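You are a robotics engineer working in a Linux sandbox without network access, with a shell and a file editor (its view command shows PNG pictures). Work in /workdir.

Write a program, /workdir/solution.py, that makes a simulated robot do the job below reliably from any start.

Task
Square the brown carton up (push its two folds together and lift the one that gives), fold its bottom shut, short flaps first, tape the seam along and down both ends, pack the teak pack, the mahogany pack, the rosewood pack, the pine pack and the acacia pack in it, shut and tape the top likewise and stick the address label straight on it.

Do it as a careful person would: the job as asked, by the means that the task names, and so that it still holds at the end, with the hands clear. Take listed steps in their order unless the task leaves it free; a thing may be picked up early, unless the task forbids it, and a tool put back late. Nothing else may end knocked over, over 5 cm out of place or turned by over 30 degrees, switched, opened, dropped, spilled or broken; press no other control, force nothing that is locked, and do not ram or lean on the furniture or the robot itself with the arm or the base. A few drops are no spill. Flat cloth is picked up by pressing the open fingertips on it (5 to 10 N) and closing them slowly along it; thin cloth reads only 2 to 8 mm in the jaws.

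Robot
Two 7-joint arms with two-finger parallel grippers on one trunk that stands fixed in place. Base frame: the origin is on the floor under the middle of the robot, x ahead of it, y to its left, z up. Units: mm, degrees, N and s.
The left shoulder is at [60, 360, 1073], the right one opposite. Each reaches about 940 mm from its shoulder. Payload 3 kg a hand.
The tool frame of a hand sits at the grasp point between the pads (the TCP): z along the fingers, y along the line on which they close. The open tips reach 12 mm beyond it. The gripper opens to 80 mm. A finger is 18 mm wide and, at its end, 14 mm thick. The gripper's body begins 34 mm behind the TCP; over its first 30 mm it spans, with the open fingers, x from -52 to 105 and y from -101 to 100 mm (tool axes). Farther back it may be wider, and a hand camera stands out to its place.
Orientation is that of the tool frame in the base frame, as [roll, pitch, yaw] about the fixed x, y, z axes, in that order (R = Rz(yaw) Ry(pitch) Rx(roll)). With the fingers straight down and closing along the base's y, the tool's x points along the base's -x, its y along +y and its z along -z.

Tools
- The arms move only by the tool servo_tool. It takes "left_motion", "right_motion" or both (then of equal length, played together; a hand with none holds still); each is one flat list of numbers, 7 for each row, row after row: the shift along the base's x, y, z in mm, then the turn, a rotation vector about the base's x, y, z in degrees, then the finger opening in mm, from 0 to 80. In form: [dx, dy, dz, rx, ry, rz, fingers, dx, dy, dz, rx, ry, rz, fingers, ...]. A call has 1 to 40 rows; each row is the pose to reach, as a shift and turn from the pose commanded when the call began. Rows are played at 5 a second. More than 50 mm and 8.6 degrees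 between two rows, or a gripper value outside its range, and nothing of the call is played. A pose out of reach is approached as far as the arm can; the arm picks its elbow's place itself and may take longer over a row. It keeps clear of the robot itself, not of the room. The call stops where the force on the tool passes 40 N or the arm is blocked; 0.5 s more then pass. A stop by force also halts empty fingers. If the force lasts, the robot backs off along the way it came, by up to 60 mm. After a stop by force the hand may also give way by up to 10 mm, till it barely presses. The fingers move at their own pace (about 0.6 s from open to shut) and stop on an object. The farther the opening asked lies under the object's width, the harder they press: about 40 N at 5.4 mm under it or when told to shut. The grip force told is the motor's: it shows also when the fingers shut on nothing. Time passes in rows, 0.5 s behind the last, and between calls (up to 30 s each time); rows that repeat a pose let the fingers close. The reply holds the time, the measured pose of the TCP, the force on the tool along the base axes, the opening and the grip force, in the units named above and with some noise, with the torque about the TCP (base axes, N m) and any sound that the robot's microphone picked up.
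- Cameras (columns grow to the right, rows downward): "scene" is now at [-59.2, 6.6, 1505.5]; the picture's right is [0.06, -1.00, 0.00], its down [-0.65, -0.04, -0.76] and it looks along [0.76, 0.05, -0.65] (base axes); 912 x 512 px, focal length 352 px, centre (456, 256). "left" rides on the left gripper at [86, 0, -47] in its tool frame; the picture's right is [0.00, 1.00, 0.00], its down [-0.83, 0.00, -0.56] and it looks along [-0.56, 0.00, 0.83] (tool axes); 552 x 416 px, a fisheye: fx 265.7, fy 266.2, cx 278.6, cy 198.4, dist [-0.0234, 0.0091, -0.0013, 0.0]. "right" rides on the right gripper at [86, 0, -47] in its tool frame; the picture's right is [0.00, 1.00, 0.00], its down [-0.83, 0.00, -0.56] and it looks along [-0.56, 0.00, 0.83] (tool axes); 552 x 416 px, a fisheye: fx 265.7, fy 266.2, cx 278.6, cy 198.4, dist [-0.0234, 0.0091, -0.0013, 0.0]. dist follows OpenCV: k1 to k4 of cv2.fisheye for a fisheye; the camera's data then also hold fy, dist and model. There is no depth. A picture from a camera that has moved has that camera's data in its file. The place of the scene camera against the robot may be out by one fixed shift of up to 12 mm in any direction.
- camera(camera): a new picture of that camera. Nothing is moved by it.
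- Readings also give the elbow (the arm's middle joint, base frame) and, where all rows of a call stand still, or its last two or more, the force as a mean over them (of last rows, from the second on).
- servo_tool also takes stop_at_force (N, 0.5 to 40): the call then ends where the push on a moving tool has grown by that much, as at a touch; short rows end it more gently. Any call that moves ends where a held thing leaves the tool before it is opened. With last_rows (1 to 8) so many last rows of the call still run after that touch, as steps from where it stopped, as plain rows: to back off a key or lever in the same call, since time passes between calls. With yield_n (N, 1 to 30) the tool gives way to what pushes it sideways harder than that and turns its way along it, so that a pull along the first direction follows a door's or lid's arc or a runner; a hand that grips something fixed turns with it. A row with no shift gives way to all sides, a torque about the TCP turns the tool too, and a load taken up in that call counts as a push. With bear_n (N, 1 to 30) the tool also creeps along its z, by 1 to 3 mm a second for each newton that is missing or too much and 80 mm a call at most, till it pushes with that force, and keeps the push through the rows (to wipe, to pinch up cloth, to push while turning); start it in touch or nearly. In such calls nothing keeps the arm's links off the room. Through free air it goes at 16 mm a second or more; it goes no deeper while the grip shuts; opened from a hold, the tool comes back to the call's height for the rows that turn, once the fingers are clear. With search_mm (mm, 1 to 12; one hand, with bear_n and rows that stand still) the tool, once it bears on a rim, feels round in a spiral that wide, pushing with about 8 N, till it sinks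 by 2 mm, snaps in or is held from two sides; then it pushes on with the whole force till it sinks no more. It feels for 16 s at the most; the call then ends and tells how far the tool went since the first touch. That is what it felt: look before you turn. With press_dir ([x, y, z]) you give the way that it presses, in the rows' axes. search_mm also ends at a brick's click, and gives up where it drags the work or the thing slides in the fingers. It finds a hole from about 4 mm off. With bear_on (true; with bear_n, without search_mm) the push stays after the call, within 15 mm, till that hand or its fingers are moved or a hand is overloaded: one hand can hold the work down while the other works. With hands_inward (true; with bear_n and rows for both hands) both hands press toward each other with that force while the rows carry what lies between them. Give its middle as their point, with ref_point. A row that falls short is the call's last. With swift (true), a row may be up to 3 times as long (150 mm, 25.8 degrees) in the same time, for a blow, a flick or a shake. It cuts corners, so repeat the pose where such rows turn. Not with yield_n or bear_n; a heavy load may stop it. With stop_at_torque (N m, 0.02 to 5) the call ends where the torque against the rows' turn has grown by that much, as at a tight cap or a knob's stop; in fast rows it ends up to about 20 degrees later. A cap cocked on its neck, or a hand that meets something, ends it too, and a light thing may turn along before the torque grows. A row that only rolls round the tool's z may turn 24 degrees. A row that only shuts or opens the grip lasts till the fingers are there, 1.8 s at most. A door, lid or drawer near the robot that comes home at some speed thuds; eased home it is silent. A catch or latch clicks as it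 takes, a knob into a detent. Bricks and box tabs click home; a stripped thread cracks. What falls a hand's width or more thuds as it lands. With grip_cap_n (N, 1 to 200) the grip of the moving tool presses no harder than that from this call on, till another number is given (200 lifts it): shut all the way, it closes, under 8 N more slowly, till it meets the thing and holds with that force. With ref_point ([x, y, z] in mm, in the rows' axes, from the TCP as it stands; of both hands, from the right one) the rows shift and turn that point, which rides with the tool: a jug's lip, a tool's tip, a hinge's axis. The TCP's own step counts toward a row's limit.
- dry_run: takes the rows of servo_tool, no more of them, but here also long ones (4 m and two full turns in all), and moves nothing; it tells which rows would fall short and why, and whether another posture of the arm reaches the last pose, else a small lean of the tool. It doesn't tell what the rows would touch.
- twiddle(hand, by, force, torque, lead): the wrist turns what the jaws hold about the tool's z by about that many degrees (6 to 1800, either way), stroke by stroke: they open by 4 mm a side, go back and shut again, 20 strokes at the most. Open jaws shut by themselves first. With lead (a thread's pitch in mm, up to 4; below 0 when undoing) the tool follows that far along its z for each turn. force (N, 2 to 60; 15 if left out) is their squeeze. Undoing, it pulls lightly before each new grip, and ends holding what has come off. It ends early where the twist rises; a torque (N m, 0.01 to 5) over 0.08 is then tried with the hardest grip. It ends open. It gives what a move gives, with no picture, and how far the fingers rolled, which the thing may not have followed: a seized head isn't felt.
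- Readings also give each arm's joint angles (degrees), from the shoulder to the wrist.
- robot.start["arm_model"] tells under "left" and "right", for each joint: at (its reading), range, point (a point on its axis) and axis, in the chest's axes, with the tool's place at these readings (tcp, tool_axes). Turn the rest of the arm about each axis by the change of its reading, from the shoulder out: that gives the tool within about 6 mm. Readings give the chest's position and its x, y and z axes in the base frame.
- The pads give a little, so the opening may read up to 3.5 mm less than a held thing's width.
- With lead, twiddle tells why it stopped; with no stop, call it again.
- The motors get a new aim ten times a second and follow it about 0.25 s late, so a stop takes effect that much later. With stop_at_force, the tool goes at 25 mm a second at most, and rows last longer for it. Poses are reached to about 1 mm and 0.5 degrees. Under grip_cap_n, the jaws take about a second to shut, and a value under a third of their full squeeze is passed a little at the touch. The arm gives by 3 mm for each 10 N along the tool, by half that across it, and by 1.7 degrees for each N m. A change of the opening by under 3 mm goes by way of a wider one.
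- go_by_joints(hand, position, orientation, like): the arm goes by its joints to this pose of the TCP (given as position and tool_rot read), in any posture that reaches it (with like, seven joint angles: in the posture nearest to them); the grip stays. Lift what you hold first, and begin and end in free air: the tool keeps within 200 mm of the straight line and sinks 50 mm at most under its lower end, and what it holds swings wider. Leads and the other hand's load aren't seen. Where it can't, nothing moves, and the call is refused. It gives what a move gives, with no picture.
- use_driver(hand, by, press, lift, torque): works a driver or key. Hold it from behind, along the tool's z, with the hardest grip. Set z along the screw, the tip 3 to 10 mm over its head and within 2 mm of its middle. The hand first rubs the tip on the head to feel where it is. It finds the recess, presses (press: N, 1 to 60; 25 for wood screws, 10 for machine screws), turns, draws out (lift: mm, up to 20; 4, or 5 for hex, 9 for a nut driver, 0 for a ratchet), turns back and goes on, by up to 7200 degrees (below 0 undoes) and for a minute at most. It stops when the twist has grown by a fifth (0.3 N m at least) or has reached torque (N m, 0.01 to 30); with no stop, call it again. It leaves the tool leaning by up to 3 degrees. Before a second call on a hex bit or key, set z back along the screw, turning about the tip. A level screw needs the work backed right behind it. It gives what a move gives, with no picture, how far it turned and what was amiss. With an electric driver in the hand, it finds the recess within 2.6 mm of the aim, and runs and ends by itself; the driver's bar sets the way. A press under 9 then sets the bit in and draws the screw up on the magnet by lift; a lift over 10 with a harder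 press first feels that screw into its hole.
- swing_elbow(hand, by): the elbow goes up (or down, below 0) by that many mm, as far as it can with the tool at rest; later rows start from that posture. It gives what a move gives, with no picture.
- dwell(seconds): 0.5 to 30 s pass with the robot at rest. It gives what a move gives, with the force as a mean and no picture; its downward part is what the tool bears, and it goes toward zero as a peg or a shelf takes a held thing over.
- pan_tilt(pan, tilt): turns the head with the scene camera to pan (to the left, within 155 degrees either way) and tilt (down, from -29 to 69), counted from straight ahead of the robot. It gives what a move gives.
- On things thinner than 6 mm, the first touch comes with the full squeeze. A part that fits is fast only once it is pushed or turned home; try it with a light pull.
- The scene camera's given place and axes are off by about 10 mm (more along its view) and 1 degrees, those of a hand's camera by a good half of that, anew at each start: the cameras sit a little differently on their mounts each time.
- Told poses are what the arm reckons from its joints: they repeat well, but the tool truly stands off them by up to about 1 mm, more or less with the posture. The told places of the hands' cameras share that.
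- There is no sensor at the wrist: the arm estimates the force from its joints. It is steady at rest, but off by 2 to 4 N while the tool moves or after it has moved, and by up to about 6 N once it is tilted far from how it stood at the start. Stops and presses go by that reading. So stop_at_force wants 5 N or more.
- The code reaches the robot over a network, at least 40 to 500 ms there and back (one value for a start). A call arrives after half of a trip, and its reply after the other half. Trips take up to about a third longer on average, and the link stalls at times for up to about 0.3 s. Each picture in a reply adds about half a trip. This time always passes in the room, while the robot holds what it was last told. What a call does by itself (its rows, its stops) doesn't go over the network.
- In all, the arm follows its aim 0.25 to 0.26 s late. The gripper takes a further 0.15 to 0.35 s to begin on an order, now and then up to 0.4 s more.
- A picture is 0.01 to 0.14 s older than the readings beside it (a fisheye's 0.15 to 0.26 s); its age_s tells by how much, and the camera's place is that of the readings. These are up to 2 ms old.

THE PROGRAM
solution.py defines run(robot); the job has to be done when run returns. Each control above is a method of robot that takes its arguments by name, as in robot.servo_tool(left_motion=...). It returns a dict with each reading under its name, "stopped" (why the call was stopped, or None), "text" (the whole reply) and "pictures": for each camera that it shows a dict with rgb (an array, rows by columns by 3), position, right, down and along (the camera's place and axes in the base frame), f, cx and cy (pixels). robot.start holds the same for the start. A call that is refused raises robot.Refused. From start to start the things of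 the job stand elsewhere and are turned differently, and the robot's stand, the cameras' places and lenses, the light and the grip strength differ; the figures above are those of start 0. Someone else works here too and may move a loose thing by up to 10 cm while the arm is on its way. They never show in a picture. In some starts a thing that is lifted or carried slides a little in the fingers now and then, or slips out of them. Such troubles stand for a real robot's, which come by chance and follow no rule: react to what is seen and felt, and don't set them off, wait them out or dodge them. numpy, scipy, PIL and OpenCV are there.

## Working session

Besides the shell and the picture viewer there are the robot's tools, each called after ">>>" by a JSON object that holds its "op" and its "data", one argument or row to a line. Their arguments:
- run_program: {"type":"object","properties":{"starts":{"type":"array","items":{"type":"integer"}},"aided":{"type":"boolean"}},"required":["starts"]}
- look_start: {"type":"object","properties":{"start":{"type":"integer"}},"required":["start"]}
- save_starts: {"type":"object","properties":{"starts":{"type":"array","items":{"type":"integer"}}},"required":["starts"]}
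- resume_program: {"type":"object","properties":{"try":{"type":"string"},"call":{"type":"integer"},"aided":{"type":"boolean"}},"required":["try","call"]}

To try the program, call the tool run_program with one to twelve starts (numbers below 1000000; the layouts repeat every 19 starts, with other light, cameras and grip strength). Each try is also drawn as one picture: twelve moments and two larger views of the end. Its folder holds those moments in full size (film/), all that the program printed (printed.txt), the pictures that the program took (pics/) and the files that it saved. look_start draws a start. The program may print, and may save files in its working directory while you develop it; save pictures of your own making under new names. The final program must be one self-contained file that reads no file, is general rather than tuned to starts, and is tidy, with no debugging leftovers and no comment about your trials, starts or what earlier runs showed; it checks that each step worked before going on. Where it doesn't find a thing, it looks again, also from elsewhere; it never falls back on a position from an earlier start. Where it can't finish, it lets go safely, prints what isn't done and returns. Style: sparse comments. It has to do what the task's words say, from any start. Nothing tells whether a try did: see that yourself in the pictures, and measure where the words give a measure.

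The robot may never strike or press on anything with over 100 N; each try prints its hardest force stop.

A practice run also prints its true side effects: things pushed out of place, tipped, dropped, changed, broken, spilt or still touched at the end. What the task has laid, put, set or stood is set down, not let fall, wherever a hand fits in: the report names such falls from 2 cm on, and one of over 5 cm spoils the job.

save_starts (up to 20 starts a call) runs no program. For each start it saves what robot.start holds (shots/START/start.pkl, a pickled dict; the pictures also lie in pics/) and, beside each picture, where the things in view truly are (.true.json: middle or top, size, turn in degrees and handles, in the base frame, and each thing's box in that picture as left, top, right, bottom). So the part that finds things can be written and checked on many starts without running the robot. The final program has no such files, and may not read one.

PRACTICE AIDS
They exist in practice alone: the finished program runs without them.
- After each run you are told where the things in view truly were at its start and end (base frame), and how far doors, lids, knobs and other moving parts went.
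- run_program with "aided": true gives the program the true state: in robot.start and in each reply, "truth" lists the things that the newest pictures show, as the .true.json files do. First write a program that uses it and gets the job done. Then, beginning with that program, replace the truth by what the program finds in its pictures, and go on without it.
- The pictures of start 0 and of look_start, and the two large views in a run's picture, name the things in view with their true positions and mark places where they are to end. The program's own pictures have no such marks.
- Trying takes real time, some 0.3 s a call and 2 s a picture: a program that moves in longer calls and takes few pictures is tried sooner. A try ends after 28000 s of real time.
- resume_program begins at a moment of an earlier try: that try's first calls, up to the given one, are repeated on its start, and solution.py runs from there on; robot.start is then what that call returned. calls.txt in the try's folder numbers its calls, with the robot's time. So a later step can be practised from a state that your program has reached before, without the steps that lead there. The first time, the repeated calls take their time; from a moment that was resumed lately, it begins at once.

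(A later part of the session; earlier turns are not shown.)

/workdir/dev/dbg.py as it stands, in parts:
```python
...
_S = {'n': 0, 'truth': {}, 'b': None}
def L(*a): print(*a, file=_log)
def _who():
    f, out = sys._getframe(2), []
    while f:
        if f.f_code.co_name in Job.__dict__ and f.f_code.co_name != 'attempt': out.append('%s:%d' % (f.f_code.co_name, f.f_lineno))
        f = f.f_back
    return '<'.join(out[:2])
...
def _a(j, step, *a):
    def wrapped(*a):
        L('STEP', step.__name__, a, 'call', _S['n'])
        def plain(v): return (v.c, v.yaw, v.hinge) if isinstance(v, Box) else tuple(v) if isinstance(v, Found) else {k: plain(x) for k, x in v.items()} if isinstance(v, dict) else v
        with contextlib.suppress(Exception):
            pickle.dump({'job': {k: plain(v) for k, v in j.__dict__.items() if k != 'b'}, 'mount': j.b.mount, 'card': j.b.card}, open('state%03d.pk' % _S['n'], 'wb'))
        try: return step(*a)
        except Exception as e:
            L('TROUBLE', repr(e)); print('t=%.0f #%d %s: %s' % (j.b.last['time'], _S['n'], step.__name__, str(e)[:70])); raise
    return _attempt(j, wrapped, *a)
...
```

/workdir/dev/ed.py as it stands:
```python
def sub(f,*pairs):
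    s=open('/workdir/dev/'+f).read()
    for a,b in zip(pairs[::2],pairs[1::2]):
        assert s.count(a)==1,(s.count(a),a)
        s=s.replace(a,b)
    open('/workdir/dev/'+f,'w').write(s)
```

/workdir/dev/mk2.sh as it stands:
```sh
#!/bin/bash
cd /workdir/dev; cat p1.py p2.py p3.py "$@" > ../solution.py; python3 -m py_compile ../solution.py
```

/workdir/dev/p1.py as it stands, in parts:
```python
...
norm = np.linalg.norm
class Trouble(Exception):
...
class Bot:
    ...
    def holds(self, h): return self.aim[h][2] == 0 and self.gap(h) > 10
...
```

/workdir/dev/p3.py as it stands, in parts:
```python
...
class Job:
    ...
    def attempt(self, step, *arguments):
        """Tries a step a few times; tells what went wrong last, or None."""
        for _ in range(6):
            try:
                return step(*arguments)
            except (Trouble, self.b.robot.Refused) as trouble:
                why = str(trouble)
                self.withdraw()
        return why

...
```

>>> {"op": "resume_program", "data": {
  "try": "068_start444",
  "call": 159,
  "aided": true
}}

```text
start 444: the program ran to its end; ended at 382 s after 42 calls; force stops 0; side effects: none; picture: runs/070_start444/film.png
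truly, at the start (base frame, mm): brown carton middle [670.0, 198.0, 742.0], turned -69.0 degrees; teak pack middle [601.0, 392.0, 754.0], turned 168.0 degrees; brown carton inside top [628.0, 182.0, 828.0], turned -69.0 degrees; mahogany pack middle [785.0, 446.0, 754.0], turned -104.0 degrees; rosewood pack middle [922.0, 576.0, 754.0], turned 91.0 degrees; pine pack middle [898.0, 431.0, 754.0], turned 161.0 degrees; acacia pack middle [760.0, 574.0, 754.0], turned -173.0 degrees; address label middle [803.0, -354.0, 815.0], turned -91.0 degrees; brown carton back bottom flap middle [642.0, 6.0, 752.0], turned to 0.0 degrees (shut 90.0, open 0.0); brown carton back wall middle [730.0, 39.0, 752.0], turned to 178.0 degrees (shut 90.0, open 0.0); red tape gun middle [764.0, -197.0, 769.0], turned -3.0 degrees; brown carton back top flap middle [818.0, 72.0, 752.0], turned to 0.0 degrees (shut 90.0, open 0.0); brown carton front bottom flap middle [582.0, 165.0, 742.0], turned to 0.0 degrees (shut 90.0, open 0.0); brown carton left bottom flap middle [574.0, 199.0, 749.0], turned to 0.0 degrees (shut 90.0, open 0.0); brown carton left wall middle [658.0, 231.0, 749.0], turned to 2.0 degrees (shut 90.0, open 0.0); brown carton front top flap middle [758.0, 231.0, 742.0], turned to 0.0 degrees (shut 90.0, open 0.0)
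truly, at the end (base frame, mm): brown carton middle [670.0, 129.0, 876.0], turned -175.0 degrees; teak pack middle [601.0, 392.0, 754.0], turned 168.0 degrees; brown carton inside top [677.0, 43.0, 921.0], turned -175.0 degrees; mahogany pack middle [785.0, 446.0, 754.0], turned -104.0 degrees; rosewood pack middle [922.0, 576.0, 754.0], turned 91.0 degrees; pine pack middle [898.0, 431.0, 754.0], turned 161.0 degrees; acacia pack middle [760.0, 574.0, 754.0], turned -173.0 degrees; address label middle [803.0, -354.0, 815.0], turned -91.0 degrees; red tape gun middle [639.0, -197.0, 769.0], turned 0.0 degrees; brown carton back wall middle [683.0, -44.0, 876.0], turned to 90.7 degrees (shut 90.0, open 0.0); brown carton back bottom flap middle [680.0, -9.0, 953.0], turned to 52.9 degrees (shut 90.0, open 0.0); brown carton back top flap middle [683.0, -43.0, 783.0], turned to 0.8 degrees (shut 90.0, open 0.0); brown carton right bottom flap middle [598.0, 36.0, 922.0], turned to 91.0 degrees (shut 90.0, open 0.0); brown carton right wall middle [555.0, 32.0, 876.0], turned to 89.3 degrees (shut 90.0, open 0.0); brown carton right top flap middle [555.0, 32.0, 787.0], turned to -0.0 degrees (shut 90.0, open 0.0); brown carton left bottom flap middle [755.0, 50.0, 923.0], turned to 90.0 degrees (shut 90.0, open 0.0)
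truly, parts that move: brown carton back bottom flap turns from 90 (shut) to 0 (open) degrees: 0 at the start, 0 to 90.3 on the way, 52.9 at the end; brown carton back wall turns from 90 (shut) to 0 (open) degrees: 178 at the start, 45.1 to 178 on the way, 90.7 at the end; brown carton back top flap turns from 90 (shut) to 0 (open) degrees: 0 at the start, -0.5 to 1 on the way, 0.8 at the end; brown carton front bottom flap turns from 90 (shut) to 0 (open) degrees: 0 at the start, 0 to 90.3 on the way, 52.9 at the end; brown carton left bottom flap turns from 90 (shut) to 0 (open) degrees: 0 at the start, 0 to 151.2 on the way, 90 at the end; brown carton left wall turns from 90 (shut) to 0 (open) degrees: 2 at the start, 2 to 134.9 on the way, 89.3 at the end; brown carton front top flap turns from 90 (shut) to 0 (open) degrees: 0 at the start, 0 to 2.1 on the way, 1.2 at the end; brown carton left top flap turns from 90 (shut) to 0 (open) degrees: 0 at the start, 0 to 0 on the way, -0 at the end
Found(at=array([ 639.3, -197.3,  740. ]), yaw=np.float64(0.04607439660514633), shape='lying', score=0.926417350769043)
```

```bash
cd /workdir/dev; cat > drop.py <<'E'


# ---- dev only: lets go of a carried thing on purpose, to exercise the recovery
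_D = {'rng': None, 'gun': 0, 'pack': 0}
_RATE = {'gun': .02, 'pack': .04}
_MOST = {'gun': 2, 'pack': 2}
_play2 = Bot.play
def _dropping(b, rows, **o):
    if _D['rng'] is None:
        _D['rng'] = np.random.default_rng(int(abs(b.last['left_position'][0] * 1000 + b.last['right_position'][1] * 10)))
        _D['early'] = _D['rng'].random() < .35
    f, names = sys._getframe(1), []
    while f: names.append(f.f_code.co_name); f = f.f_back
    kind = 'gun' if 'tape' in names and not {'lay_strip', 'ready_gun'} & set(names) and (_D['early'] or b.last['time'] > 750) else 'pack' if 'move_pack' in names and 'regrip' not in names else None
    for h, r in rows.items():
        if kind and len(rows) == 1 and b.holds(h) and r[-1][2] == 0 and _D[kind] < _MOST[kind]:
            for k in range(len(r)):
                if r[k][0][2] > (965 if kind == 'pack' else 950) and norm(r[k][0] - (r[k - 1] if k else b.aim[h])[0]) > 4 and _D['rng'].random() < _RATE[kind]:
                    _D[kind] += 1
                    _play2(b, {h: r[:k + 1] + [(*r[k][:2], 80)] * 4}, **o)
                    _play2(b, {h: [(*r[k][:2], 0)] * 2})
                    L('  FORCED DROP', kind, r[k][0].round(), _who()); print('t=%.0f #%d forced drop of %s at %s' % (b.last['time'], _S['n'], kind, r[k][0].round()))
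                    b.sounds.append('thud')
                    raise Trouble('')
    return _play2(b, rows, **o)
Bot.play = _dropping
E
sed -i "s/L('TROUBLE', repr(e)); print(/L('TROUBLE', repr(e)); str(e) and print(/" dbg.py
python3 - <<'E'
from ed import sub
sub('p3.py', "                why = str(trouble)\n", "                why = trouble\n")
E
./mk2.sh dbg.py drop.py; timeout 300 python3 scan2.py 0 13 | tail
```

```text
L0 t=1301 place [675. -20.]

L13 t=1433 place [675.  60.]
  tape the top's seam and one end 96s {'left': (1, 'q7')} 
```

>>> {"op": "run_program", "data": {
  "starts": [475,477,480,481,484,485,486,487,488,489,490,491],
  "aided": true
}}

```text
start 475: the program ran to its end; ended at 1133 s after 718 calls; force stops 0; side effects: pine pack was dropped, not set down; rosewood pack was dropped, not set down; rosewood pack was let fall 18 cm into its place; pine pack was let fall 17 cm into its place; picture: runs/071_start475/film.png
truly, at the start (base frame, mm): teak pack middle [670.0, 475.0, 754.0], turned -128.0 degrees; brown carton inside top [681.0, 104.0, 828.0], turned -101.0 degrees; mahogany pack middle [655.0, 333.0, 754.0], turned -122.0 degrees; rosewood pack middle [792.0, 330.0, 754.0], turned -28.0 degrees; pine pack middle [915.0, 256.0, 754.0], turned -137.0 degrees; acacia pack middle [804.0, 466.0, 754.0], turned 158.0 degrees; address label middle [842.0, -448.0, 815.0], turned -98.0 degrees; brown carton back wall middle [693.0, -72.0, 752.0], turned to 178.0 degrees (shut 90.0, open 0.0); brown carton back bottom flap middle [600.0, -54.0, 752.0], turned to 0.0 degrees (shut 90.0, open 0.0); brown carton right bottom flap middle [598.0, -89.0, 745.0], turned to -0.0 degrees (shut 90.0, open 0.0); brown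 carton back top flap middle [785.0, -89.0, 752.0], turned to 0.0 degrees (shut 90.0, open 0.0); red tape gun middle [739.0, -276.0, 769.0], turned -7.0 degrees; brown carton front bottom flap middle [632.0, 113.0, 742.0], turned to 0.0 degrees (shut 90.0, open 0.0); brown carton front top flap middle [817.0, 78.0, 742.0], turned to 0.0 degrees (shut 90.0, open 0.0); brown carton left wall middle [731.0, 130.0, 749.0], turned to 2.0 degrees (shut 90.0, open 0.0); brown carton left bottom flap middle [643.0, 147.0, 749.0], turned to 0.0 degrees (shut 90.0, open 0.0)
truly, at the end (base frame, mm): brown carton middle [590.0, -24.0, 792.0], turned 88.0 degrees; brown carton inside top [677.0, -27.0, 748.0], turned 88.0 degrees; mahogany pack middle [704.0, 70.0, 761.0], turned 178.0 degrees; rosewood pack middle [706.0, -28.0, 758.0], turned -2.0 degrees; pine pack middle [740.0, 4.0, 795.0], turned 88.0 degrees; acacia pack middle [804.0, 466.0, 754.0], turned 158.0 degrees; address label middle [842.0, -448.0, 815.0], turned -98.0 degrees
truly, parts that move: brown carton back wall turns from 90 (shut) to 0 (open) degrees: 178 at the start, 45.7 to 178 on the way, 90.7 at the end; brown carton back bottom flap turns from 90 (shut) to 0 (open) degrees: 0 at the start, 0 to 90.4 on the way, 90 at the end; brown carton right bottom flap turns from 90 (shut) to 0 (open) degrees: -0 at the start, -0 to 156.9 on the way, 89.8 at the end; brown carton back top flap turns from 90 (shut) to 0 (open) degrees: 0 at the start, -2.1 to 0.8 on the way, -1.5 at the end; brown carton front bottom flap turns from 90 (shut) to 0 (open) degrees: 0 at the start, -0.2 to 90.4 on the way, 90.1 at the end; brown carton front top flap turns from 90 (shut) to 0 (open) degrees: 0 at the start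, -1.5 to 1.2 on the way, -1.4 at the end; brown carton left wall turns from 90 (shut) to 0 (open) degrees: 2 at the start, 2 to 134.3 on the way, 89.3 at the end; brown carton left bottom flap turns from 90 (shut) to 0 (open) degrees: 0 at the start, 0 to 152.5 on the way, 89.8 at the end
t=731 #429 forced drop of pack at [702.  13. 975.]
t=860 #508 forced drop of pack at [740.  84. 975.]
t=914 #549 pack: it is nowhere to be seen
t=966 #590 pack: it is nowhere to be seen
t=1020 #631 pack: it is nowhere to be seen
t=1073 #672 pack: it is nowhere to be seen
t=1125 #713 pack: it is nowhere to be seen
Stopped: it is nowhere to be seen. Not done: pack the pine pack; pack the acacia pack; bring the carton to the middle; fold the top's short flaps; turn the carton; fold the top's long flaps; tape the top's seam and one end; turn the carton round; tape the top's other end; stick the label on; put the tape gun back

start 477: the program ran to its end; ended at 1790 s after 1102 calls; force stops 1, the hardest at 40 N; side effects: none; picture: runs/071_start477/film.png
truly, at the start (base frame, mm): teak pack middle [594.0, 321.0, 754.0], turned 5.0 degrees; brown carton inside top [678.0, 131.0, 828.0], turned -96.0 degrees; mahogany pack middle [711.0, 325.0, 754.0], turned 96.0 degrees; rosewood pack middle [800.0, 383.0, 754.0], turned 102.0 degrees; pine pack middle [903.0, 399.0, 754.0], turned -100.0 degrees; acacia pack middle [626.0, 454.0, 754.0], turned 85.0 degrees; address label middle [669.0, -447.0, 815.0], turned -70.0 degrees; brown carton right bottom flap middle [611.0, -68.0, 745.0], turned to -0.0 degrees (shut 90.0, open 0.0); brown carton back bottom flap middle [611.0, -32.0, 752.0], turned to 0.0 degrees (shut 90.0, open 0.0); brown carton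 back wall middle [704.0, -42.0, 752.0], turned to 178.0 degrees (shut 90.0, open 0.0); brown carton left bottom flap middle [637.0, 171.0, 749.0], turned to 0.0 degrees (shut 90.0, open 0.0); brown carton front bottom flap middle [629.0, 137.0, 742.0], turned to 0.0 degrees (shut 90.0, open 0.0); red tape gun middle [748.0, -261.0, 769.0], turned 3.0 degrees; brown carton back top flap middle [797.0, -53.0, 752.0], turned to 0.0 degrees (shut 90.0, open 0.0); brown carton left wall middle [726.0, 161.0, 749.0], turned to 2.0 degrees (shut 90.0, open 0.0); label feeder middle [693.0, -438.0, 777.0], turned -70.0 degrees
truly, at the end (base frame, mm): brown carton middle [682.0, -86.0, 792.0], turned -176.0 degrees; address label middle [688.0, -41.0, 845.0], turned 94.0 degrees; label feeder middle [693.0, -438.0, 777.0], turned -70.0 degrees
truly, parts that move: brown carton right bottom flap turns from 90 (shut) to 0 (open) degrees: -0 at the start, -0 to 154.2 on the way, 89.7 at the end; brown carton back bottom flap turns from 90 (shut) to 0 (open) degrees: 0 at the start, 0 to 90.4 on the way, 90 at the end; brown carton back wall turns from 90 (shut) to 0 (open) degrees: 178 at the start, 45.7 to 178 on the way, 90 at the end; brown carton left bottom flap turns from 90 (shut) to 0 (open) degrees: 0 at the start, 0 to 154.5 on the way, 89.7 at the end; brown carton front bottom flap turns from 90 (shut) to 0 (open) degrees: 0 at the start, 0 to 90.4 on the way, 90 at the end; brown carton back top flap turns from 90 (shut) to 0 (open) degrees: 0 at the start, -1.5 to 90.3 on the way, 90.1 at the end; brown carton left wall turns from 90 (shut) to 0 (open) degrees: 2 at the start, 2 to 134.3 on the way, 90 at the end; brown carton left top flap turns from 90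 (shut) to 0 (open) degrees: 0 at the start, -0.2 to 142 on the way, 89.9 at the end
t=268 #144 tape: stopped in row 3 (right hand): the force on the tool passed its limit 
t=373 #208 tape: stopped in row 1 (right hand): the held thing left the tool; the comma
t=502 #304 tape: stopped in row 18 (right hand): the held thing left the tool; the comm
t=1101 #693 pack: stopped in row 5 (left hand): the held thing left the tool; the comman
t=1327 #831 forced drop of gun at [ 654. -210.  961.]
t=1581 #981 tape: stopped in row 2 (right hand): the held thing left the tool; the comma
The carton is packed, taped and labelled.

start 480: the program ran to its end; ended at 1504 s after 913 calls; force stops 1, the hardest at 43 N; side effects: none; picture: runs/071_start480/film.png
truly, at the start (base frame, mm): brown carton middle [730.0, 65.0, 742.0], turned -90.0 degrees; teak pack middle [605.0, 280.0, 754.0], turned -86.0 degrees; brown carton inside top [685.0, 65.0, 828.0], turned -90.0 degrees; mahogany pack middle [594.0, 399.0, 754.0], turned 38.0 degrees; rosewood pack middle [734.0, 265.0, 754.0], turned 15.0 degrees; pine pack middle [894.0, 352.0, 754.0], turned -127.0 degrees; acacia pack middle [697.0, 413.0, 754.0], turned -74.0 degrees; address label middle [725.0, -465.0, 815.0], turned -90.0 degrees; brown carton back bottom flap middle [636.0, -105.0, 752.0], turned to 0.0 degrees (shut 90.0, open 0.0); brown carton right bottom flap middle [640.0, -140.0, 745.0], turned to -0.0 degrees (shut 90.0, open 0.0); brown carton back wall middle [730.0, -105.0, 752.0], turned to 178.0 degrees (shut 90.0, open 0.0); red tape gun middle [744.0, -313.0, 769.0], turned 5.0 degrees; brown carton back top flap middle [824.0, -105.0, 752.0], turned to 0.0 degrees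 (shut 90.0, open 0.0); brown carton front bottom flap middle [636.0, 65.0, 742.0], turned to 0.0 degrees (shut 90.0, open 0.0); label feeder middle [751.0, -465.0, 777.0], turned -90.0 degrees; brown carton left bottom flap middle [640.0, 100.0, 749.0], turned to 0.0 degrees (shut 90.0, open 0.0)
truly, at the end (base frame, mm): brown carton middle [671.0, 67.0, 792.0], turned 4.0 degrees; address label middle [725.0, -465.0, 815.0], turned -90.0 degrees
truly, parts that move: brown carton back bottom flap turns from 90 (shut) to 0 (open) degrees: 0 at the start, 0 to 90.4 on the way, 90 at the end; brown carton right bottom flap turns from 90 (shut) to 0 (open) degrees: -0 at the start, -0 to 154.2 on the way, 89.7 at the end; brown carton back wall turns from 90 (shut) to 0 (open) degrees: 178 at the start, 45.8 to 178 on the way, 90.3 at the end; brown carton back top flap turns from 90 (shut) to 0 (open) degrees: 0 at the start, -1.5 to 90.5 on the way, 90.5 at the end; brown carton front bottom flap turns from 90 (shut) to 0 (open) degrees: 0 at the start, -0.2 to 90.4 on the way, 90 at the end; brown carton left bottom flap turns from 90 (shut) to 0 (open) degrees: 0 at the start, 0 to 153.7 on the way, 89.7 at the end; brown carton left wall turns from 90 (shut) to 0 (open) degrees: 2 at the start, 2 to 134.2 on the way, 89.7 at the end; brown carton right wall turns from 90 (shut) to 0 (open) degrees: 2 at the start, 2 to 91.9 on the way, 89.7 at the end
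t=632 #364 forced drop of pack at [612. 252. 975.]
t=872 #524 pack: stopped in row 4 (left hand): the held thing left the tool; the comman
t=1152 #696 forced drop of gun at [ 657. -197. 1048.]
t=1276 #769 forced drop of gun at [ 763.  -12. 1050.]
t=1277 #770 tape: stopped in row 6 (right hand): the force on the tool passed its limit 
t=1329 #806 tape: it is nowhere to be seen
t=1384 #840 tape: it is nowhere to be seen
t=1438 #874 tape: it is nowhere to be seen
t=1492 #908 tape: it is nowhere to be seen
Stopped: it is nowhere to be seen. Not done: tape the top's seam and one end; turn the carton round; tape the top's other end; stick the label on; put the tape gun back

start 481: the program ran to its end; ended at 1674 s after 1073 calls; force stops 0; side effects: sample gun on the floor; picture: runs/071_start481/film.png
truly, at the start (base frame, mm): brown carton middle [730.0, 15.0, 742.0], turned -90.0 degrees; teak pack middle [581.0, 299.0, 754.0], turned 86.0 degrees; brown carton inside top [685.0, 15.0, 828.0], turned -90.0 degrees; mahogany pack middle [701.0, 301.0, 754.0], turned -25.0 degrees; rosewood pack middle [857.0, 191.0, 754.0], turned 138.0 degrees; pine pack middle [723.0, 445.0, 754.0], turned -167.0 degrees; acacia pack middle [824.0, 328.0, 754.0], turned 15.0 degrees; address label middle [725.0, -515.0, 815.0], turned -90.0 degrees; brown carton back bottom flap middle [636.0, -155.0, 752.0], turned to 0.0 degrees (shut 90.0, open 0.0); brown carton back wall middle [730.0, -155.0, 752.0], turned to 178.0 degrees (shut 90.0, open 0.0); brown carton right bottom flap middle [640.0, -190.0, 745.0], turned to -0.0 degrees (shut 90.0, open 0.0); brown carton back top flap middle [824.0, -155.0, 752.0], turned to 0.0 degrees (shut 90.0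, open 0.0); brown carton front bottom flap middle [636.0, 15.0, 742.0], turned to 0.0 degrees (shut 90.0, open 0.0); brown carton left bottom flap middle [640.0, 50.0, 749.0], turned to 0.0 degrees (shut 90.0, open 0.0); brown carton left wall middle [730.0, 50.0, 749.0], turned to 2.0 degrees (shut 90.0, open 0.0); brown carton front top flap middle [824.0, 15.0, 742.0], turned to 0.0 degrees (shut 90.0, open 0.0)
truly, at the end (base frame, mm): brown carton middle [685.0, -105.0, 792.0], turned -176.0 degrees; address label middle [725.0, -515.0, 815.0], turned -90.0 degrees
truly, parts that move: brown carton back bottom flap turns from 90 (shut) to 0 (open) degrees: 0 at the start, 0 to 90.4 on the way, 90 at the end; brown carton back wall turns from 90 (shut) to 0 (open) degrees: 178 at the start, 45.6 to 178 on the way, 91 at the end; brown carton right bottom flap turns from 90 (shut) to 0 (open) degrees: -0 at the start, -0 to 155.3 on the way, 89.7 at the end; brown carton back top flap turns from 90 (shut) to 0 (open) degrees: 0 at the start, -2.5 to 90.4 on the way, 90.3 at the end; brown carton front bottom flap turns from 90 (shut) to 0 (open) degrees: 0 at the start, -0.4 to 90.3 on the way, 90 at the end; brown carton left bottom flap turns from 90 (shut) to 0 (open) degrees: 0 at the start, 0 to 153 on the way, 89.7 at the end; brown carton left wall turns from 90 (shut) to 0 (open) degrees: 2 at the start, 2 to 134.4 on the way, 89 at the end; brown carton front top flap turns from 90 (shut) to 0 (open) degrees: 0 at the start, -0.5 to 90.4 on the way, 90.4 at the end
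t=426 #244 tape: stopped in row 7 (right hand): the held thing left the tool; the comma
t=755 #453 forced drop of pack at [618. 193. 975.]
t=859 #533 forced drop of pack at [701. 220. 975.]
t=1414 #899 forced drop of gun at [ 644.  -23. 1058.]
t=1415 #900 tape: stopped in row 3 (right hand): the held thing left the tool; the comma
t=1465 #936 tape: it is nowhere to be seen
t=1514 #969 tape: it is nowhere to be seen
t=1564 #1002 tape: it is nowhere to be seen
t=1614 #1035 tape: it is nowhere to be seen
t=1663 #1068 tape: it is nowhere to be seen
Stopped: it is nowhere to be seen. Not done: tape the top's other end; stick the label on; put the tape gun back

start 484: the program ran to its end; ended at 1350 s after 883 calls; force stops 0; side effects: rosewood pack was let fall 2 cm into its place; picture: runs/071_start484/film.png
truly, at the start (base frame, mm): brown carton middle [670.0, 78.0, 742.0], turned -75.0 degrees; teak pack middle [672.0, 445.0, 754.0], turned 30.0 degrees; brown carton inside top [627.0, 66.0, 828.0], turned -75.0 degrees; mahogany pack middle [612.0, 311.0, 754.0], turned -68.0 degrees; rosewood pack middle [846.0, 200.0, 754.0], turned -99.0 degrees; pine pack middle [939.0, 395.0, 754.0], turned 67.0 degrees; acacia pack middle [776.0, 380.0, 754.0], turned 73.0 degrees; address label middle [703.0, -440.0, 815.0], turned -76.0 degrees; brown carton back bottom flap middle [623.0, -111.0, 752.0], turned to 0.0 degrees (shut 90.0, open 0.0); brown carton right bottom flap middle [636.0, -144.0, 745.0], turned to -0.0 degrees (shut 90.0, open 0.0); brown carton front bottom flap middle [580.0, 54.0, 742.0], turned to 0.0 degrees (shut 90.0, open 0.0); brown carton left bottom flap middle [574.0, 89.0, 749.0], turned to 0.0 degrees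 (shut 90.0, open 0.0); brown carton back wall middle [714.0, -86.0, 752.0], turned to 178.0 degrees (shut 90.0, open 0.0); brown carton left wall middle [661.0, 112.0, 749.0], turned to 2.0 degrees (shut 90.0, open 0.0); red tape gun middle [755.0, -256.0, 769.0], turned -2.0 degrees; brown carton back top flap middle [805.0, -62.0, 752.0], turned to 0.0 degrees (shut 90.0, open 0.0)
truly, at the end (base frame, mm): brown carton middle [586.0, -40.0, 792.0], turned 90.0 degrees; teak pack middle [700.0, -132.0, 761.0], turned -180.0 degrees; mahogany pack middle [697.0, 58.0, 761.0], turned 1.0 degrees; rosewood pack middle [742.0, 75.0, 942.0], turned -47.0 degrees; pine pack middle [939.0, 395.0, 754.0], turned 67.0 degrees; acacia pack middle [777.0, 382.0, 754.0], turned 73.0 degrees; address label middle [703.0, -440.0, 815.0], turned -76.0 degrees; label feeder middle [729.0, -434.0, 777.0], turned -76.0 degrees; brown carton left top flap middle [673.0, -161.0, 882.0], turned to -0.3 degrees (shut 90.0, open 0.0)
truly, parts that move: brown carton back bottom flap turns from 90 (shut) to 0 (open) degrees: 0 at the start, 0 to 90.4 on the way, 90 at the end; brown carton right bottom flap turns from 90 (shut) to 0 (open) degrees: -0 at the start, -0 to 155.6 on the way, 89.8 at the end; brown carton front bottom flap turns from 90 (shut) to 0 (open) degrees: 0 at the start, 0 to 90.4 on the way, 90.1 at the end; brown carton left bottom flap turns from 90 (shut) to 0 (open) degrees: 0 at the start, 0 to 152.1 on the way, 89.8 at the end; brown carton back wall turns from 90 (shut) to 0 (open) degrees: 178 at the start, 45.8 to 178 on the way, 91 at the end; brown carton left wall turns from 90 (shut) to 0 (open) degrees: 2 at the start, 2 to 134.2 on the way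, 89 at the end; brown carton back top flap turns from 90 (shut) to 0 (open) degrees: 0 at the start, -1.2 to 1.2 on the way, -1.2 at the end; brown carton left top flap turns from 90 (shut) to 0 (open) degrees: 0 at the start, -0.3 to 0 on the way, -0.3 at the end
t=668 #379 forced drop of pack at [678. 278. 975.]
t=922 #543 forced drop of pack at [745.  74. 975.]
t=1007 #610 pack: the rosewood can't be made out
t=1089 #677 pack: the rosewood can't be made out
t=1170 #744 pack: the rosewood can't be made out
t=1257 #811 pack: the rosewood can't be made out
t=1342 #878 pack: the rosewood can't be made out
Stopped: the rosewood can't be made out. Not done: pack the rosewood pack; pack the pine pack; pack the acacia pack; bring the carton to the middle; fold the top's short flaps; turn the carton; fold the top's long flaps; tape the top's seam and one end; turn the carton round; tape the top's other end; stick the label on; put the tape gun back

start 485: the program ran to its end; ended at 2310 s after 1326 calls; force stops 0; side effects: none; picture: runs/071_start485/film.png
truly, at the start (base frame, mm): brown carton middle [659.0, 54.0, 742.0], turned -85.0 degrees; teak pack middle [621.0, 258.0, 754.0], turned 57.0 degrees; brown carton inside top [615.0, 50.0, 828.0], turned -85.0 degrees; mahogany pack middle [859.0, 233.0, 754.0], turned 117.0 degrees; rosewood pack middle [889.0, 369.0, 754.0], turned 131.0 degrees; pine pack middle [882.0, -46.0, 754.0], turned 58.0 degrees; acacia pack middle [605.0, 427.0, 754.0], turned 75.0 degrees; address label middle [688.0, -508.0, 815.0], turned -82.0 degrees; brown carton back bottom flap middle [580.0, -123.0, 752.0], turned to 0.0 degrees (shut 90.0, open 0.0); brown carton right bottom flap middle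 [587.0, -158.0, 745.0], turned to -0.0 degrees (shut 90.0, open 0.0); brown carton back wall middle [673.0, -115.0, 752.0], turned to 178.0 degrees (shut 90.0, open 0.0); brown carton back top flap middle [767.0, -108.0, 752.0], turned to 0.0 degrees (shut 90.0, open 0.0); brown carton left wall middle [656.0, 89.0, 749.0], turned to 2.0 degrees (shut 90.0, open 0.0); brown carton front bottom flap middle [566.0, 46.0, 742.0], turned to 0.0 degrees (shut 90.0, open 0.0); brown carton left bottom flap middle [567.0, 82.0, 749.0], turned to 0.0 degrees (shut 90.0, open 0.0); brown carton left top flap middle [746.0, 96.0, 749.0], turned to 0.0 degrees (shut 90.0, open 0.0)
truly, at the end (base frame, mm): brown carton middle [668.0, 68.0, 792.0], turned 5.0 degrees; mahogany pack middle [774.0, -31.0, 761.0], turned 95.0 degrees; acacia pack middle [679.0, -46.0, 813.0], turned -85.0 degrees; address label middle [688.0, -508.0, 815.0], turned -82.0 degrees; label feeder middle [714.0, -504.0, 777.0], turned -82.0 degrees
truly, parts that move: brown carton back bottom flap turns from 90 (shut) to 0 (open) degrees: 0 at the start, 0 to 90.3 on the way, 90 at the end; brown carton right bottom flap turns from 90 (shut) to 0 (open) degrees: -0 at the start, -0 to 151.8 on the way, 89.7 at the end; brown carton back wall turns from 90 (shut) to 0 (open) degrees: 178 at the start, 45.4 to 178 on the way, 90.3 at the end; brown carton back top flap turns from 90 (shut) to 0 (open) degrees: 0 at the start, -1.5 to 90.3 on the way, 58.5 at the end; brown carton left wall turns from 90 (shut) to 0 (open) degrees: 2 at the start, 2 to 134.6 on the way, 89.7 at the end; brown carton front bottom flap turns from 90 (shut) to 0 (open) degrees: 0 at the start, -0.1 to 90.3 on the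 way, 90 at the end; brown carton left bottom flap turns from 90 (shut) to 0 (open) degrees: 0 at the start, 0 to 152.7 on the way, 89.7 at the end; brown carton left top flap turns from 90 (shut) to 0 (open) degrees: 0 at the start, -0.3 to 142 on the way, 87.8 at the end
t=734 #413 forced drop of pack at [691.   6. 975.]
t=1229 #710 forced drop of gun at [ 657. -211. 1009.]
t=1441 #833 tape: the tape gun can't be made out
t=1652 #955 tape: the tape gun can't be made out
t=1868 #1077 tape: the tape gun can't be made out
t=2081 #1199 tape: the tape gun can't be made out
t=2300 #1321 tape: the tape gun can't be made out
Stopped: the tape gun can't be made out. Not done: tape the top's seam and one end; turn the carton round; tape the top's other end; stick the label on; put the tape gun back

start 486: the program ran to its end; ended at 597 s after 360 calls; force stops 0; side effects: none; picture: runs/071_start486/film.png
truly, at the start (base frame, mm): teak pack middle [910.0, 169.0, 754.0], turned -152.0 degrees; brown carton inside top [677.0, -80.0, 828.0], turned -110.0 degrees; mahogany pack middle [682.0, 279.0, 754.0], turned -151.0 degrees; rosewood pack middle [745.0, 131.0, 754.0], turned 154.0 degrees; pine pack middle [914.0, -123.0, 754.0], turned -96.0 degrees; acacia pack middle [879.0, 298.0, 754.0], turned -28.0 degrees; address label middle [661.0, -645.0, 815.0], turned -74.0 degrees; brown carton back wall middle [660.0, -255.0, 752.0], turned to 178.0 degrees (shut 90.0, open 0.0); brown carton back bottom flap middle [572.0, -223.0, 752.0], turned to 0.0 degrees (shut 90.0, open 0.0); brown carton right bottom flap middle [563.0, -257.0, 745.0], turned to -0.0 degrees (shut 90.0, open 0.0); brown carton back top flap middle [748.0, -288.0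, 752.0], turned to 0.0 degrees (shut 90.0, open 0.0); brown carton front bottom flap middle [631.0, -63.0, 742.0], turned to 0.0 degrees (shut 90.0, open 0.0); red tape gun middle [749.0, -463.0, 769.0], turned 2.0 degrees; brown carton left wall middle [731.0, -63.0, 749.0], turned to 2.0 degrees (shut 90.0, open 0.0); brown carton left bottom flap middle [647.0, -32.0, 749.0], turned to 0.0 degrees (shut 90.0, open 0.0); brown carton front top flap middle [807.0, -128.0, 742.0], turned to 0.0 degrees (shut 90.0, open 0.0)
truly, at the end (base frame, mm): brown carton middle [669.0, 17.0, 876.0], turned -176.0 degrees; teak pack middle [910.0, 169.0, 754.0], turned -152.0 degrees; brown carton inside top [676.0, -69.0, 921.0], turned -176.0 degrees; mahogany pack middle [682.0, 279.0, 754.0], turned -151.0 degrees; rosewood pack middle [745.0, 131.0, 754.0], turned 154.0 degrees; acacia pack middle [879.0, 298.0, 754.0], turned -28.0 degrees; address label middle [661.0, -645.0, 815.0], turned -74.0 degrees; label feeder middle [686.0, -638.0, 777.0], turned -74.0 degrees; brown carton back bottom flap middle [678.0, -124.0, 956.0], turned to 47.5 degrees (shut 90.0, open 0.0); face veneer middle [607.0, 704.0, 759.0], turned -91.0 degrees
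truly, parts that move: brown carton back wall turns from 90 (shut) to 0 (open) degrees: 178 at the start, 45.8 to 178 on the way, 90.6 at the end; brown carton back bottom flap turns from 90 (shut) to 0 (open) degrees: 0 at the start, 0 to 90.3 on the way, 47.5 at the end; brown carton right bottom flap turns from 90 (shut) to 0 (open) degrees: -0 at the start, -0 to 152.8 on the way, 90.9 at the end; brown carton back top flap turns from 90 (shut) to 0 (open) degrees: 0 at the start, -0.3 to 0.9 on the way, 0.9 at the end; brown carton front bottom flap turns from 90 (shut) to 0 (open) degrees: 0 at the start, 0 to 90.3 on the way, 47.3 at the end; brown carton left wall turns from 90 (shut) to 0 (open) degrees: 2 at the start, 2 to 134.2 on the way, 89.4 at the end; brown carton left bottom flap turns from 90 (shut) to 0 (open) degrees: 0 at the start, 0 to 153 on the way, 91 at the end; brown carton front top flap turns from 90 (shut) to 0 (open) degrees: 0 at the start, 0 to 1.1 on the way, 0.6 at the end
t=312 #171 tape: a pose is out of reach
t=369 #208 tape: a pose is out of reach
t=423 #245 tape: a pose is out of reach
t=478 #281 tape: a pose is out of reach
t=534 #318 tape: a pose is out of reach
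t=588 #355 tape: a pose is out of reach
Stopped: a pose is out of reach. Not done: tape the bottom's seam and one end; turn the carton round; tape the bottom's other end; turn the carton; lay it on its side; stand it upright; pack the teak pack; pack the mahogany pack; pack the rosewood pack; pack the pine pack; pack the acacia pack; bring the carton to the middle; fold the top's short flaps; turn the carton; fold the top's long flaps; tape the top's seam and one end; turn the carton round; tape the top's other end; stick the label on; put the tape gun back

start 487: the program ran to its end; ended at 1804 s after 1012 calls; force stops 0; side effects: none; picture: runs/071_start487/film.png
truly, at the start (base frame, mm): teak pack middle [598.0, 352.0, 754.0], turned 39.0 degrees; brown carton inside top [634.0, 93.0, 828.0], turned -92.0 degrees; mahogany pack middle [794.0, 278.0, 754.0], turned -109.0 degrees; rosewood pack middle [913.0, 333.0, 754.0], turned 4.0 degrees; pine pack middle [878.0, 498.0, 754.0], turned 132.0 degrees; acacia pack middle [626.0, 533.0, 754.0], turned -96.0 degrees; address label middle [746.0, -459.0, 815.0], turned -83.0 degrees; brown carton back bottom flap middle [580.0, -75.0, 752.0], turned to 0.0 degrees (shut 90.0, open 0.0); brown carton right bottom flap middle [583.0, -111.0, 745.0], turned to -0.0 degrees (shut 90.0, open 0.0); brown carton front bottom flap middle [585.0, 94.0, 742.0], turned to 0.0 degrees (shut 90.0, open 0.0); brown carton back wall middle [674.0, -78.0, 752.0], turned to 178.0 degrees (shut 90.0, open 0.0); brown carton left bottom flap middle [590.0, 129.0, 749.0], turned to 0.0 degrees (shut 90.0, open 0.0); brown carton left wall middle [680.0, 127.0, 749.0], turned to 2.0 degrees (shut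 90.0, open 0.0); brown carton back top flap middle [768.0, -81.0, 752.0], turned to 0.0 degrees (shut 90.0, open 0.0); brown carton front top flap middle [773.0, 89.0, 742.0], turned to 0.0 degrees (shut 90.0, open 0.0); brown carton left top flap middle [770.0, 124.0, 749.0], turned to 0.0 degrees (shut 90.0, open 0.0)
truly, at the end (base frame, mm): brown carton middle [686.0, -107.0, 792.0], turned -174.0 degrees; address label middle [686.0, -60.0, 845.0], turned 96.0 degrees
truly, parts that move: brown carton back bottom flap turns from 90 (shut) to 0 (open) degrees: 0 at the start, 0 to 90.3 on the way, 90 at the end; brown carton right bottom flap turns from 90 (shut) to 0 (open) degrees: -0 at the start, -0 to 152.5 on the way, 89.7 at the end; brown carton front bottom flap turns from 90 (shut) to 0 (open) degrees: 0 at the start, -0.4 to 90.4 on the way, 90 at the end; brown carton back wall turns from 90 (shut) to 0 (open) degrees: 178 at the start, 45.9 to 178 on the way, 90.8 at the end; brown carton left bottom flap turns from 90 (shut) to 0 (open) degrees: 0 at the start, 0 to 155.2 on the way, 89.7 at the end; brown carton left wall turns from 90 (shut) to 0 (open) degrees: 2 at the start, 2 to 134.1 on the way, 89.2 at the end; brown carton back top flap turns from 90 (shut) to 0 (open) degrees: 0 at the start, -1.5 to 90.3 on the way, 90.1 at the end; brown carton front top flap turns from 90 (shut) to 0 (open) degrees: 0 at the start, -1.5 to 90.3 on the way, 90.1 at the end
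t=712 #398 pack: stopped in row 5 (left hand): the held thing left the tool; the comman
t=778 #440 forced drop of pack at [697.   1. 975.]
t=906 #516 forced drop of pack at [766. 178. 975.]
t=1322 #762 forced drop of gun at [ 658. -213. 1005.]
The carton is packed, taped and labelled.

start 488: the program ran to its end; ended at 1484 s after 851 calls; force stops 0; side effects: none; picture: runs/071_start488/film.png
truly, at the start (base frame, mm): teak pack middle [592.0, 481.0, 754.0], turned 45.0 degrees; brown carton inside top [685.0, 215.0, 828.0], turned -90.0 degrees; mahogany pack middle [929.0, 425.0, 754.0], turned -86.0 degrees; rosewood pack middle [718.0, 420.0, 754.0], turned 122.0 degrees; pine pack middle [942.0, 312.0, 754.0], turned -87.0 degrees; acacia pack middle [678.0, 602.0, 754.0], turned -125.0 degrees; address label middle [725.0, -315.0, 815.0], turned -90.0 degrees; brown carton back bottom flap middle [636.0, 45.0, 752.0], turned to 0.0 degrees (shut 90.0, open 0.0); brown carton right bottom flap middle [640.0, 10.0, 745.0], turned to -0.0 degrees (shut 90.0, open 0.0); brown carton left bottom flap middle [640.0, 250.0, 749.0], turned to 0.0 degrees (shut 90.0, open 0.0); brown carton front bottom flap middle [636.0, 215.0, 742.0], turned to 0.0 degrees (shut 90.0, open 0.0)
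truly, at the end (base frame, mm): brown carton middle [686.0, -25.0, 792.0], turned -176.0 degrees; address label middle [646.0, 15.0, 845.0], turned -86.0 degrees
truly, parts that move: brown carton back bottom flap turns from 90 (shut) to 0 (open) degrees: 0 at the start, 0 to 90.4 on the way, 90 at the end; brown carton right bottom flap turns from 90 (shut) to 0 (open) degrees: -0 at the start, -0 to 154.2 on the way, 89.7 at the end; brown carton left bottom flap turns from 90 (shut) to 0 (open) degrees: 0 at the start, 0 to 154.5 on the way, 89.7 at the end; brown carton front bottom flap turns from 90 (shut) to 0 (open) degrees: 0 at the start, -0.2 to 90.4 on the way, 90 at the end; brown carton back wall turns from 90 (shut) to 0 (open) degrees: 178 at the start, 45.4 to 178 on the way, 90.5 at the end; brown carton left wall turns from 90 (shut) to 0 (open) degrees: 2 at the start, 2 to 134.6 on the way, 89.5 at the end; brown carton back top flap turns from 90 (shut) to 0 (open) degrees: 0 at the start, -1.5 to 90.3 on the way, 90.1 at the end; brown carton left top flap turns from 90 (shut) to 0 (open) degrees: 0 at the start, -0.2 to 142 on the way, 89.9 at the end
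t=736 #413 forced drop of pack at [690. 116. 975.]
The carton is packed, taped and labelled.

start 489: the program ran to its end; ended at 1831 s after 1164 calls; force stops 7, the hardest at 51 N; side effects: rosewood pack was dropped, not set down; picture: runs/071_start489/film.png
truly, at the start (base frame, mm): brown carton middle [677.0, -6.0, 742.0], turned -92.0 degrees; teak pack middle [602.0, 220.0, 754.0], turned -108.0 degrees; brown carton inside top [632.0, -4.0, 828.0], turned -92.0 degrees; mahogany pack middle [740.0, 256.0, 754.0], turned -113.0 degrees; rosewood pack middle [925.0, 171.0, 754.0], turned 72.0 degrees; pine pack middle [873.0, 297.0, 754.0], turned -81.0 degrees; acacia pack middle [746.0, 436.0, 754.0], turned 116.0 degrees; address label middle [694.0, -554.0, 815.0], turned -109.0 degrees; brown carton back bottom flap middle [578.0, -172.0, 752.0], turned to 0.0 degrees (shut 90.0, open 0.0); brown carton back wall middle [672.0, -175.0, 752.0], turned to 178.0 degrees (shut 90.0, open 0.0); brown carton front bottom flap middle [583.0, -3.0, 742.0], turned to 0.0 degrees (shut 90.0, open 0.0); brown carton left bottom flap middle [588.0, 32.0, 749.0], turned to 0.0 degrees (shut 90.0, open 0.0); brown carton left wall middle [678.0, 30.0, 749.0], turned to 2.0 degrees (shut 90.0, open 0.0); brown carton back top flap middle [766.0, -178.0, 752.0], turned to 0.0 degrees (shut 90.0, open 0.0); brown carton front top flap middle [771.0, -8.0, 742.0], turned to 0.0 degrees (shut 90.0, open 0.0); brown carton left top flap middle [768.0, 27.0, 749.0], turned to 0.0 degrees (shut 90.0, open 0.0)
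truly, at the end (base frame, mm): brown carton middle [701.0, 48.0, 792.0], turned 5.0 degrees; mahogany pack middle [809.0, -52.0, 761.0], turned -84.0 degrees; acacia pack middle [723.0, -66.0, 792.0], turned 96.0 degrees; address label middle [694.0, -554.0, 815.0], turned -109.0 degrees; label feeder middle [718.0, -563.0, 777.0], turned -109.0 degrees
truly, parts that move: brown carton back bottom flap turns from 90 (shut) to 0 (open) degrees: 0 at the start, 0 to 90.4 on the way, 90 at the end; brown carton back wall turns from 90 (shut) to 0 (open) degrees: 178 at the start, 45.8 to 178 on the way, 90.8 at the end; brown carton front bottom flap turns from 90 (shut) to 0 (open) degrees: 0 at the start, -0.3 to 90.4 on the way, 90 at the end; brown carton left bottom flap turns from 90 (shut) to 0 (open) degrees: 0 at the start, 0 to 155.2 on the way, 89.7 at the end; brown carton left wall turns from 90 (shut) to 0 (open) degrees: 2 at the start, 2 to 134.2 on the way, 89.2 at the end; brown carton back top flap turns from 90 (shut) to 0 (open) degrees: 0 at the start, -2.2 to 10 on the way, 1.3 at the end; brown carton front top flap turns from 90 (shut) to 0 (open) degrees: 0 at the start, -1.5 to 5.6 on the way, 1.3 at the end; brown carton left top flap turns from 90 (shut) to 0 (open) degrees: 0 at the start, -0.1 to 120.2 on the way, 72.5 at the end
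t=271 #145 tape: stopped in row 3 (right hand): the force on the tool passed its limit 
t=482 #280 forced drop of gun at [ 641.  -22. 1142.]
t=485 #281 tape: stopped in row 13 (right hand): the held thing left the tool; the comm
t=594 #345 tape: stopped in row 33 (right hand): the held thing left the tool; the comm
t=672 #392 tape: a pose is out of reach
t=773 #456 forced drop of gun at [ 655. -219. 1045.]
t=1054 #647 pack: stopped in row 1 (left hand): the force on the tool changed by as much
t=1207 #753 forced drop of pack at [710.  23. 975.]
t=1396 #873 forced drop of pack at [764. 171. 975.]
t=1682 #1051 fold_long: stopped in row 9 (left hand): the force on the tool passed its limit a
t=1710 #1072 fold_long: stopped in row 9 (left hand): the force on the tool passed its limit a
t=1736 #1093 fold_long: stopped in row 9 (left hand): the force on the tool passed its limit a
t=1764 #1114 fold_long: stopped in row 9 (left hand): the force on the tool passed its limit a
t=1793 #1135 fold_long: stopped in row 9 (left hand): the force on the tool passed its limit a
t=1820 #1156 fold_long: stopped in row 9 (left hand): the force on the tool passed its limit a
Stopped: stopped in row 9 (left hand): the force on the tool passed its limit at 51 N (the readings are from after the stop); the commanded pose is now the measured one. Not done: fold the top's long flaps; tape the top's seam and one end; turn the carton round; tape the top's other end; stick the label on; put the tape gun back

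start 490: the program ran to its end; ended at 728 s after 383 calls; force stops 0; side effects: none; picture: runs/071_start490/film.png
truly, at the start (base frame, mm): brown carton middle [667.0, 157.0, 742.0], turned -83.0 degrees; teak pack middle [632.0, 587.0, 754.0], turned -43.0 degrees; brown carton inside top [623.0, 152.0, 828.0], turned -83.0 degrees; mahogany pack middle [608.0, 383.0, 754.0], turned 141.0 degrees; rosewood pack middle [722.0, 421.0, 754.0], turned 78.0 degrees; pine pack middle [825.0, 380.0, 754.0], turned -109.0 degrees; acacia pack middle [893.0, 241.0, 754.0], turned -54.0 degrees; address label middle [661.0, -381.0, 815.0], turned -128.0 degrees; brown carton back wall middle [688.0, -11.0, 752.0], turned to 178.0 degrees (shut 90.0, open 0.0); brown carton back bottom flap middle [595.0, -23.0, 752.0], turned to 0.0 degrees (shut 90.0, open 0.0); brown carton back top flap middle [781.0, 0.0, 752.0], turned to 0.0 degrees (shut 90.0, open 0.0); red tape gun middle [863.0, -229.0, 769.0], turned -2.0 degrees; brown carton left bottom flap middle [574.0, 181.0, 749.0], turned to 0.0 degrees (shut 90.0, open 0.0); label feeder middle [682.0, -396.0, 777.0], turned -128.0 degrees; brown carton front bottom flap middle [574.0, 146.0, 742.0], turned to 0.0 degrees (shut 90.0, open 0.0); brown carton left wall middle [663.0, 192.0, 749.0], turned to 2.0 degrees (shut 90.0, open 0.0)
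truly, at the end (base frame, mm): brown carton middle [700.0, -91.0, 876.0], turned 10.0 degrees; teak pack middle [632.0, 587.0, 754.0], turned -43.0 degrees; brown carton inside top [685.0, -6.0, 921.0], turned 10.0 degrees; mahogany pack middle [608.0, 383.0, 754.0], turned 141.0 degrees; rosewood pack middle [722.0, 421.0, 754.0], turned 78.0 degrees; pine pack middle [825.0, 380.0, 754.0], turned -109.0 degrees; acacia pack middle [893.0, 241.0, 754.0], turned -54.0 degrees; address label middle [661.0, -381.0, 815.0], turned -128.0 degrees; label feeder middle [682.0, -396.0, 777.0], turned -128.0 degrees
truly, parts that move: brown carton back wall turns from 90 (shut) to 0 (open) degrees: 178 at the start, 45.3 to 178 on the way, 90.3 at the end; brown carton back bottom flap turns from 90 (shut) to 0 (open) degrees: 0 at the start, 0 to 90.5 on the way, 90.3 at the end; brown carton back top flap turns from 90 (shut) to 0 (open) degrees: 0 at the start, -0.6 to 1 on the way, 1 at the end; brown carton left bottom flap turns from 90 (shut) to 0 (open) degrees: 0 at the start, 0 to 154.5 on the way, 92.3 at the end; brown carton front bottom flap turns from 90 (shut) to 0 (open) degrees: 0 at the start, -0.1 to 90.4 on the way, 90.4 at the end; brown carton left wall turns from 90 (shut) to 0 (open) degrees: 2 at the start, 2 to 134.7 on the way, 89.7 at the end; brown carton left top flap turns from 90 (shut) to 0 (open) degrees: 0 at the start, 0 to 0 on the way, 0 at the end; brown carton front top flap turns from 90 (shut) to 0 (open) degrees: 0 at the start, -4.1 to 1.2 on the way, -1.7 at the end
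t=502 #241 forced drop of gun at [ 642.  -22. 1134.]
t=505 #242 tape: stopped in row 8 (right hand): the held thing left the tool; the comma
t=570 #286 tape: stopped in row 4 (right hand): the arm was blocked (forearm on somethi
t=606 #308 tape: stopped in row 4 (right hand): the arm was blocked (forearm on somethi
t=643 #331 tape: stopped in row 1 (right hand): the arm was blocked (forearm on somethi
t=680 #354 tape: stopped in row 1 (right hand): the arm was blocked (forearm on somethi
t=717 #377 tape: stopped in row 1 (right hand): the arm was blocked (forearm on somethi
Stopped: stopped in row 1 (right hand): the arm was blocked (forearm on something outside); the commanded pose is now the measured one. Not done: tape the bottom's other end; turn the carton; lay it on its side; stand it upright; pack the teak pack; pack the mahogany pack; pack the rosewood pack; pack the pine pack; pack the acacia pack; bring the carton to the middle; fold the top's short flaps; turn the carton; fold the top's long flaps; tape the top's seam and one end; turn the carton round; tape the top's other end; stick the label on; put the tape gun back

start 491: the program ran to its end; ended at 1863 s after 1132 calls; force stops 0; side effects: none; picture: runs/071_start491/film.png
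truly, at the start (base frame, mm): brown carton middle [678.0, 31.0, 742.0], turned -99.0 degrees; teak pack middle [574.0, 236.0, 754.0], turned 117.0 degrees; brown carton inside top [634.0, 38.0, 828.0], turned -99.0 degrees; mahogany pack middle [697.0, 392.0, 754.0], turned 100.0 degrees; rosewood pack middle [833.0, 373.0, 754.0], turned -97.0 degrees; pine pack middle [895.0, 67.0, 754.0], turned 66.0 degrees; acacia pack middle [685.0, 233.0, 754.0], turned -108.0 degrees; address label middle [848.0, -537.0, 815.0], turned -100.0 degrees; brown carton back bottom flap middle [559.0, -122.0, 752.0], turned to 0.0 degrees (shut 90.0, open 0.0); brown carton back wall middle [651.0, -137.0, 752.0], turned to 178.0 degrees (shut 90.0, open 0.0); brown carton front bottom flap middle [585.0, 46.0, 742.0], turned to 0.0 degrees (shut 90.0, open 0.0); brown carton left bottom flap middle [595.0, 80.0, 749.0], turned to 0.0 degrees (shut 90.0, open 0.0); brown carton back top flap middle [744.0, -151.0, 752.0], turned to 0.0 degrees (shut 90.0, open 0.0); brown carton left wall middle [684.0, 66.0, 749.0], turned to 2.0 degrees (shut 90.0, open 0.0); brown carton front top flap middle [771.0, 16.0, 742.0], turned to 0.0 degrees (shut 90.0, open 0.0); brown carton left top flap middle [772.0, 52.0, 749.0], turned to 0.0 degrees (shut 90.0, open 0.0)
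truly, at the end (base frame, mm): brown carton middle [685.0, -108.0, 792.0], turned -178.0 degrees; address label middle [676.0, -66.0, 845.0], turned -88.0 degrees
truly, parts that move: brown carton back bottom flap turns from 90 (shut) to 0 (open) degrees: 0 at the start, 0 to 90.3 on the way, 90 at the end; brown carton back wall turns from 90 (shut) to 0 (open) degrees: 178 at the start, 45.7 to 178 on the way, 90.9 at the end; brown carton front bottom flap turns from 90 (shut) to 0 (open) degrees: 0 at the start, -0.2 to 90.3 on the way, 90 at the end; brown carton left bottom flap turns from 90 (shut) to 0 (open) degrees: 0 at the start, 0 to 153.5 on the way, 89.7 at the end; brown carton back top flap turns from 90 (shut) to 0 (open) degrees: 0 at the start, -1.9 to 90.3 on the way, 90.1 at the end; brown carton left wall turns from 90 (shut) to 0 (open) degrees: 2 at the start, 2 to 134.3 on the way, 89.1 at the end; brown carton front top flap turns from 90 (shut) to 0 (open) degrees: 0 at the start, -0.2 to 90.3 on the way, 90.1 at the end; brown carton left top flap turns from 90 (shut) to 0 (open) degrees: 0 at the start, -0.2 to 142 on the way, 89.9 at the end
t=607 #352 forced drop of pack at [589. 202. 975.]
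t=660 #393 forced drop of pack at [588. 215. 975.]
t=1176 #732 tape: a pose is out of reach
t=1263 #780 forced drop of gun at [ 600. -138. 1090.]
t=1514 #936 forced drop of gun at [ 655. -223.  985.]
The carton is packed, taped and labelled.
```

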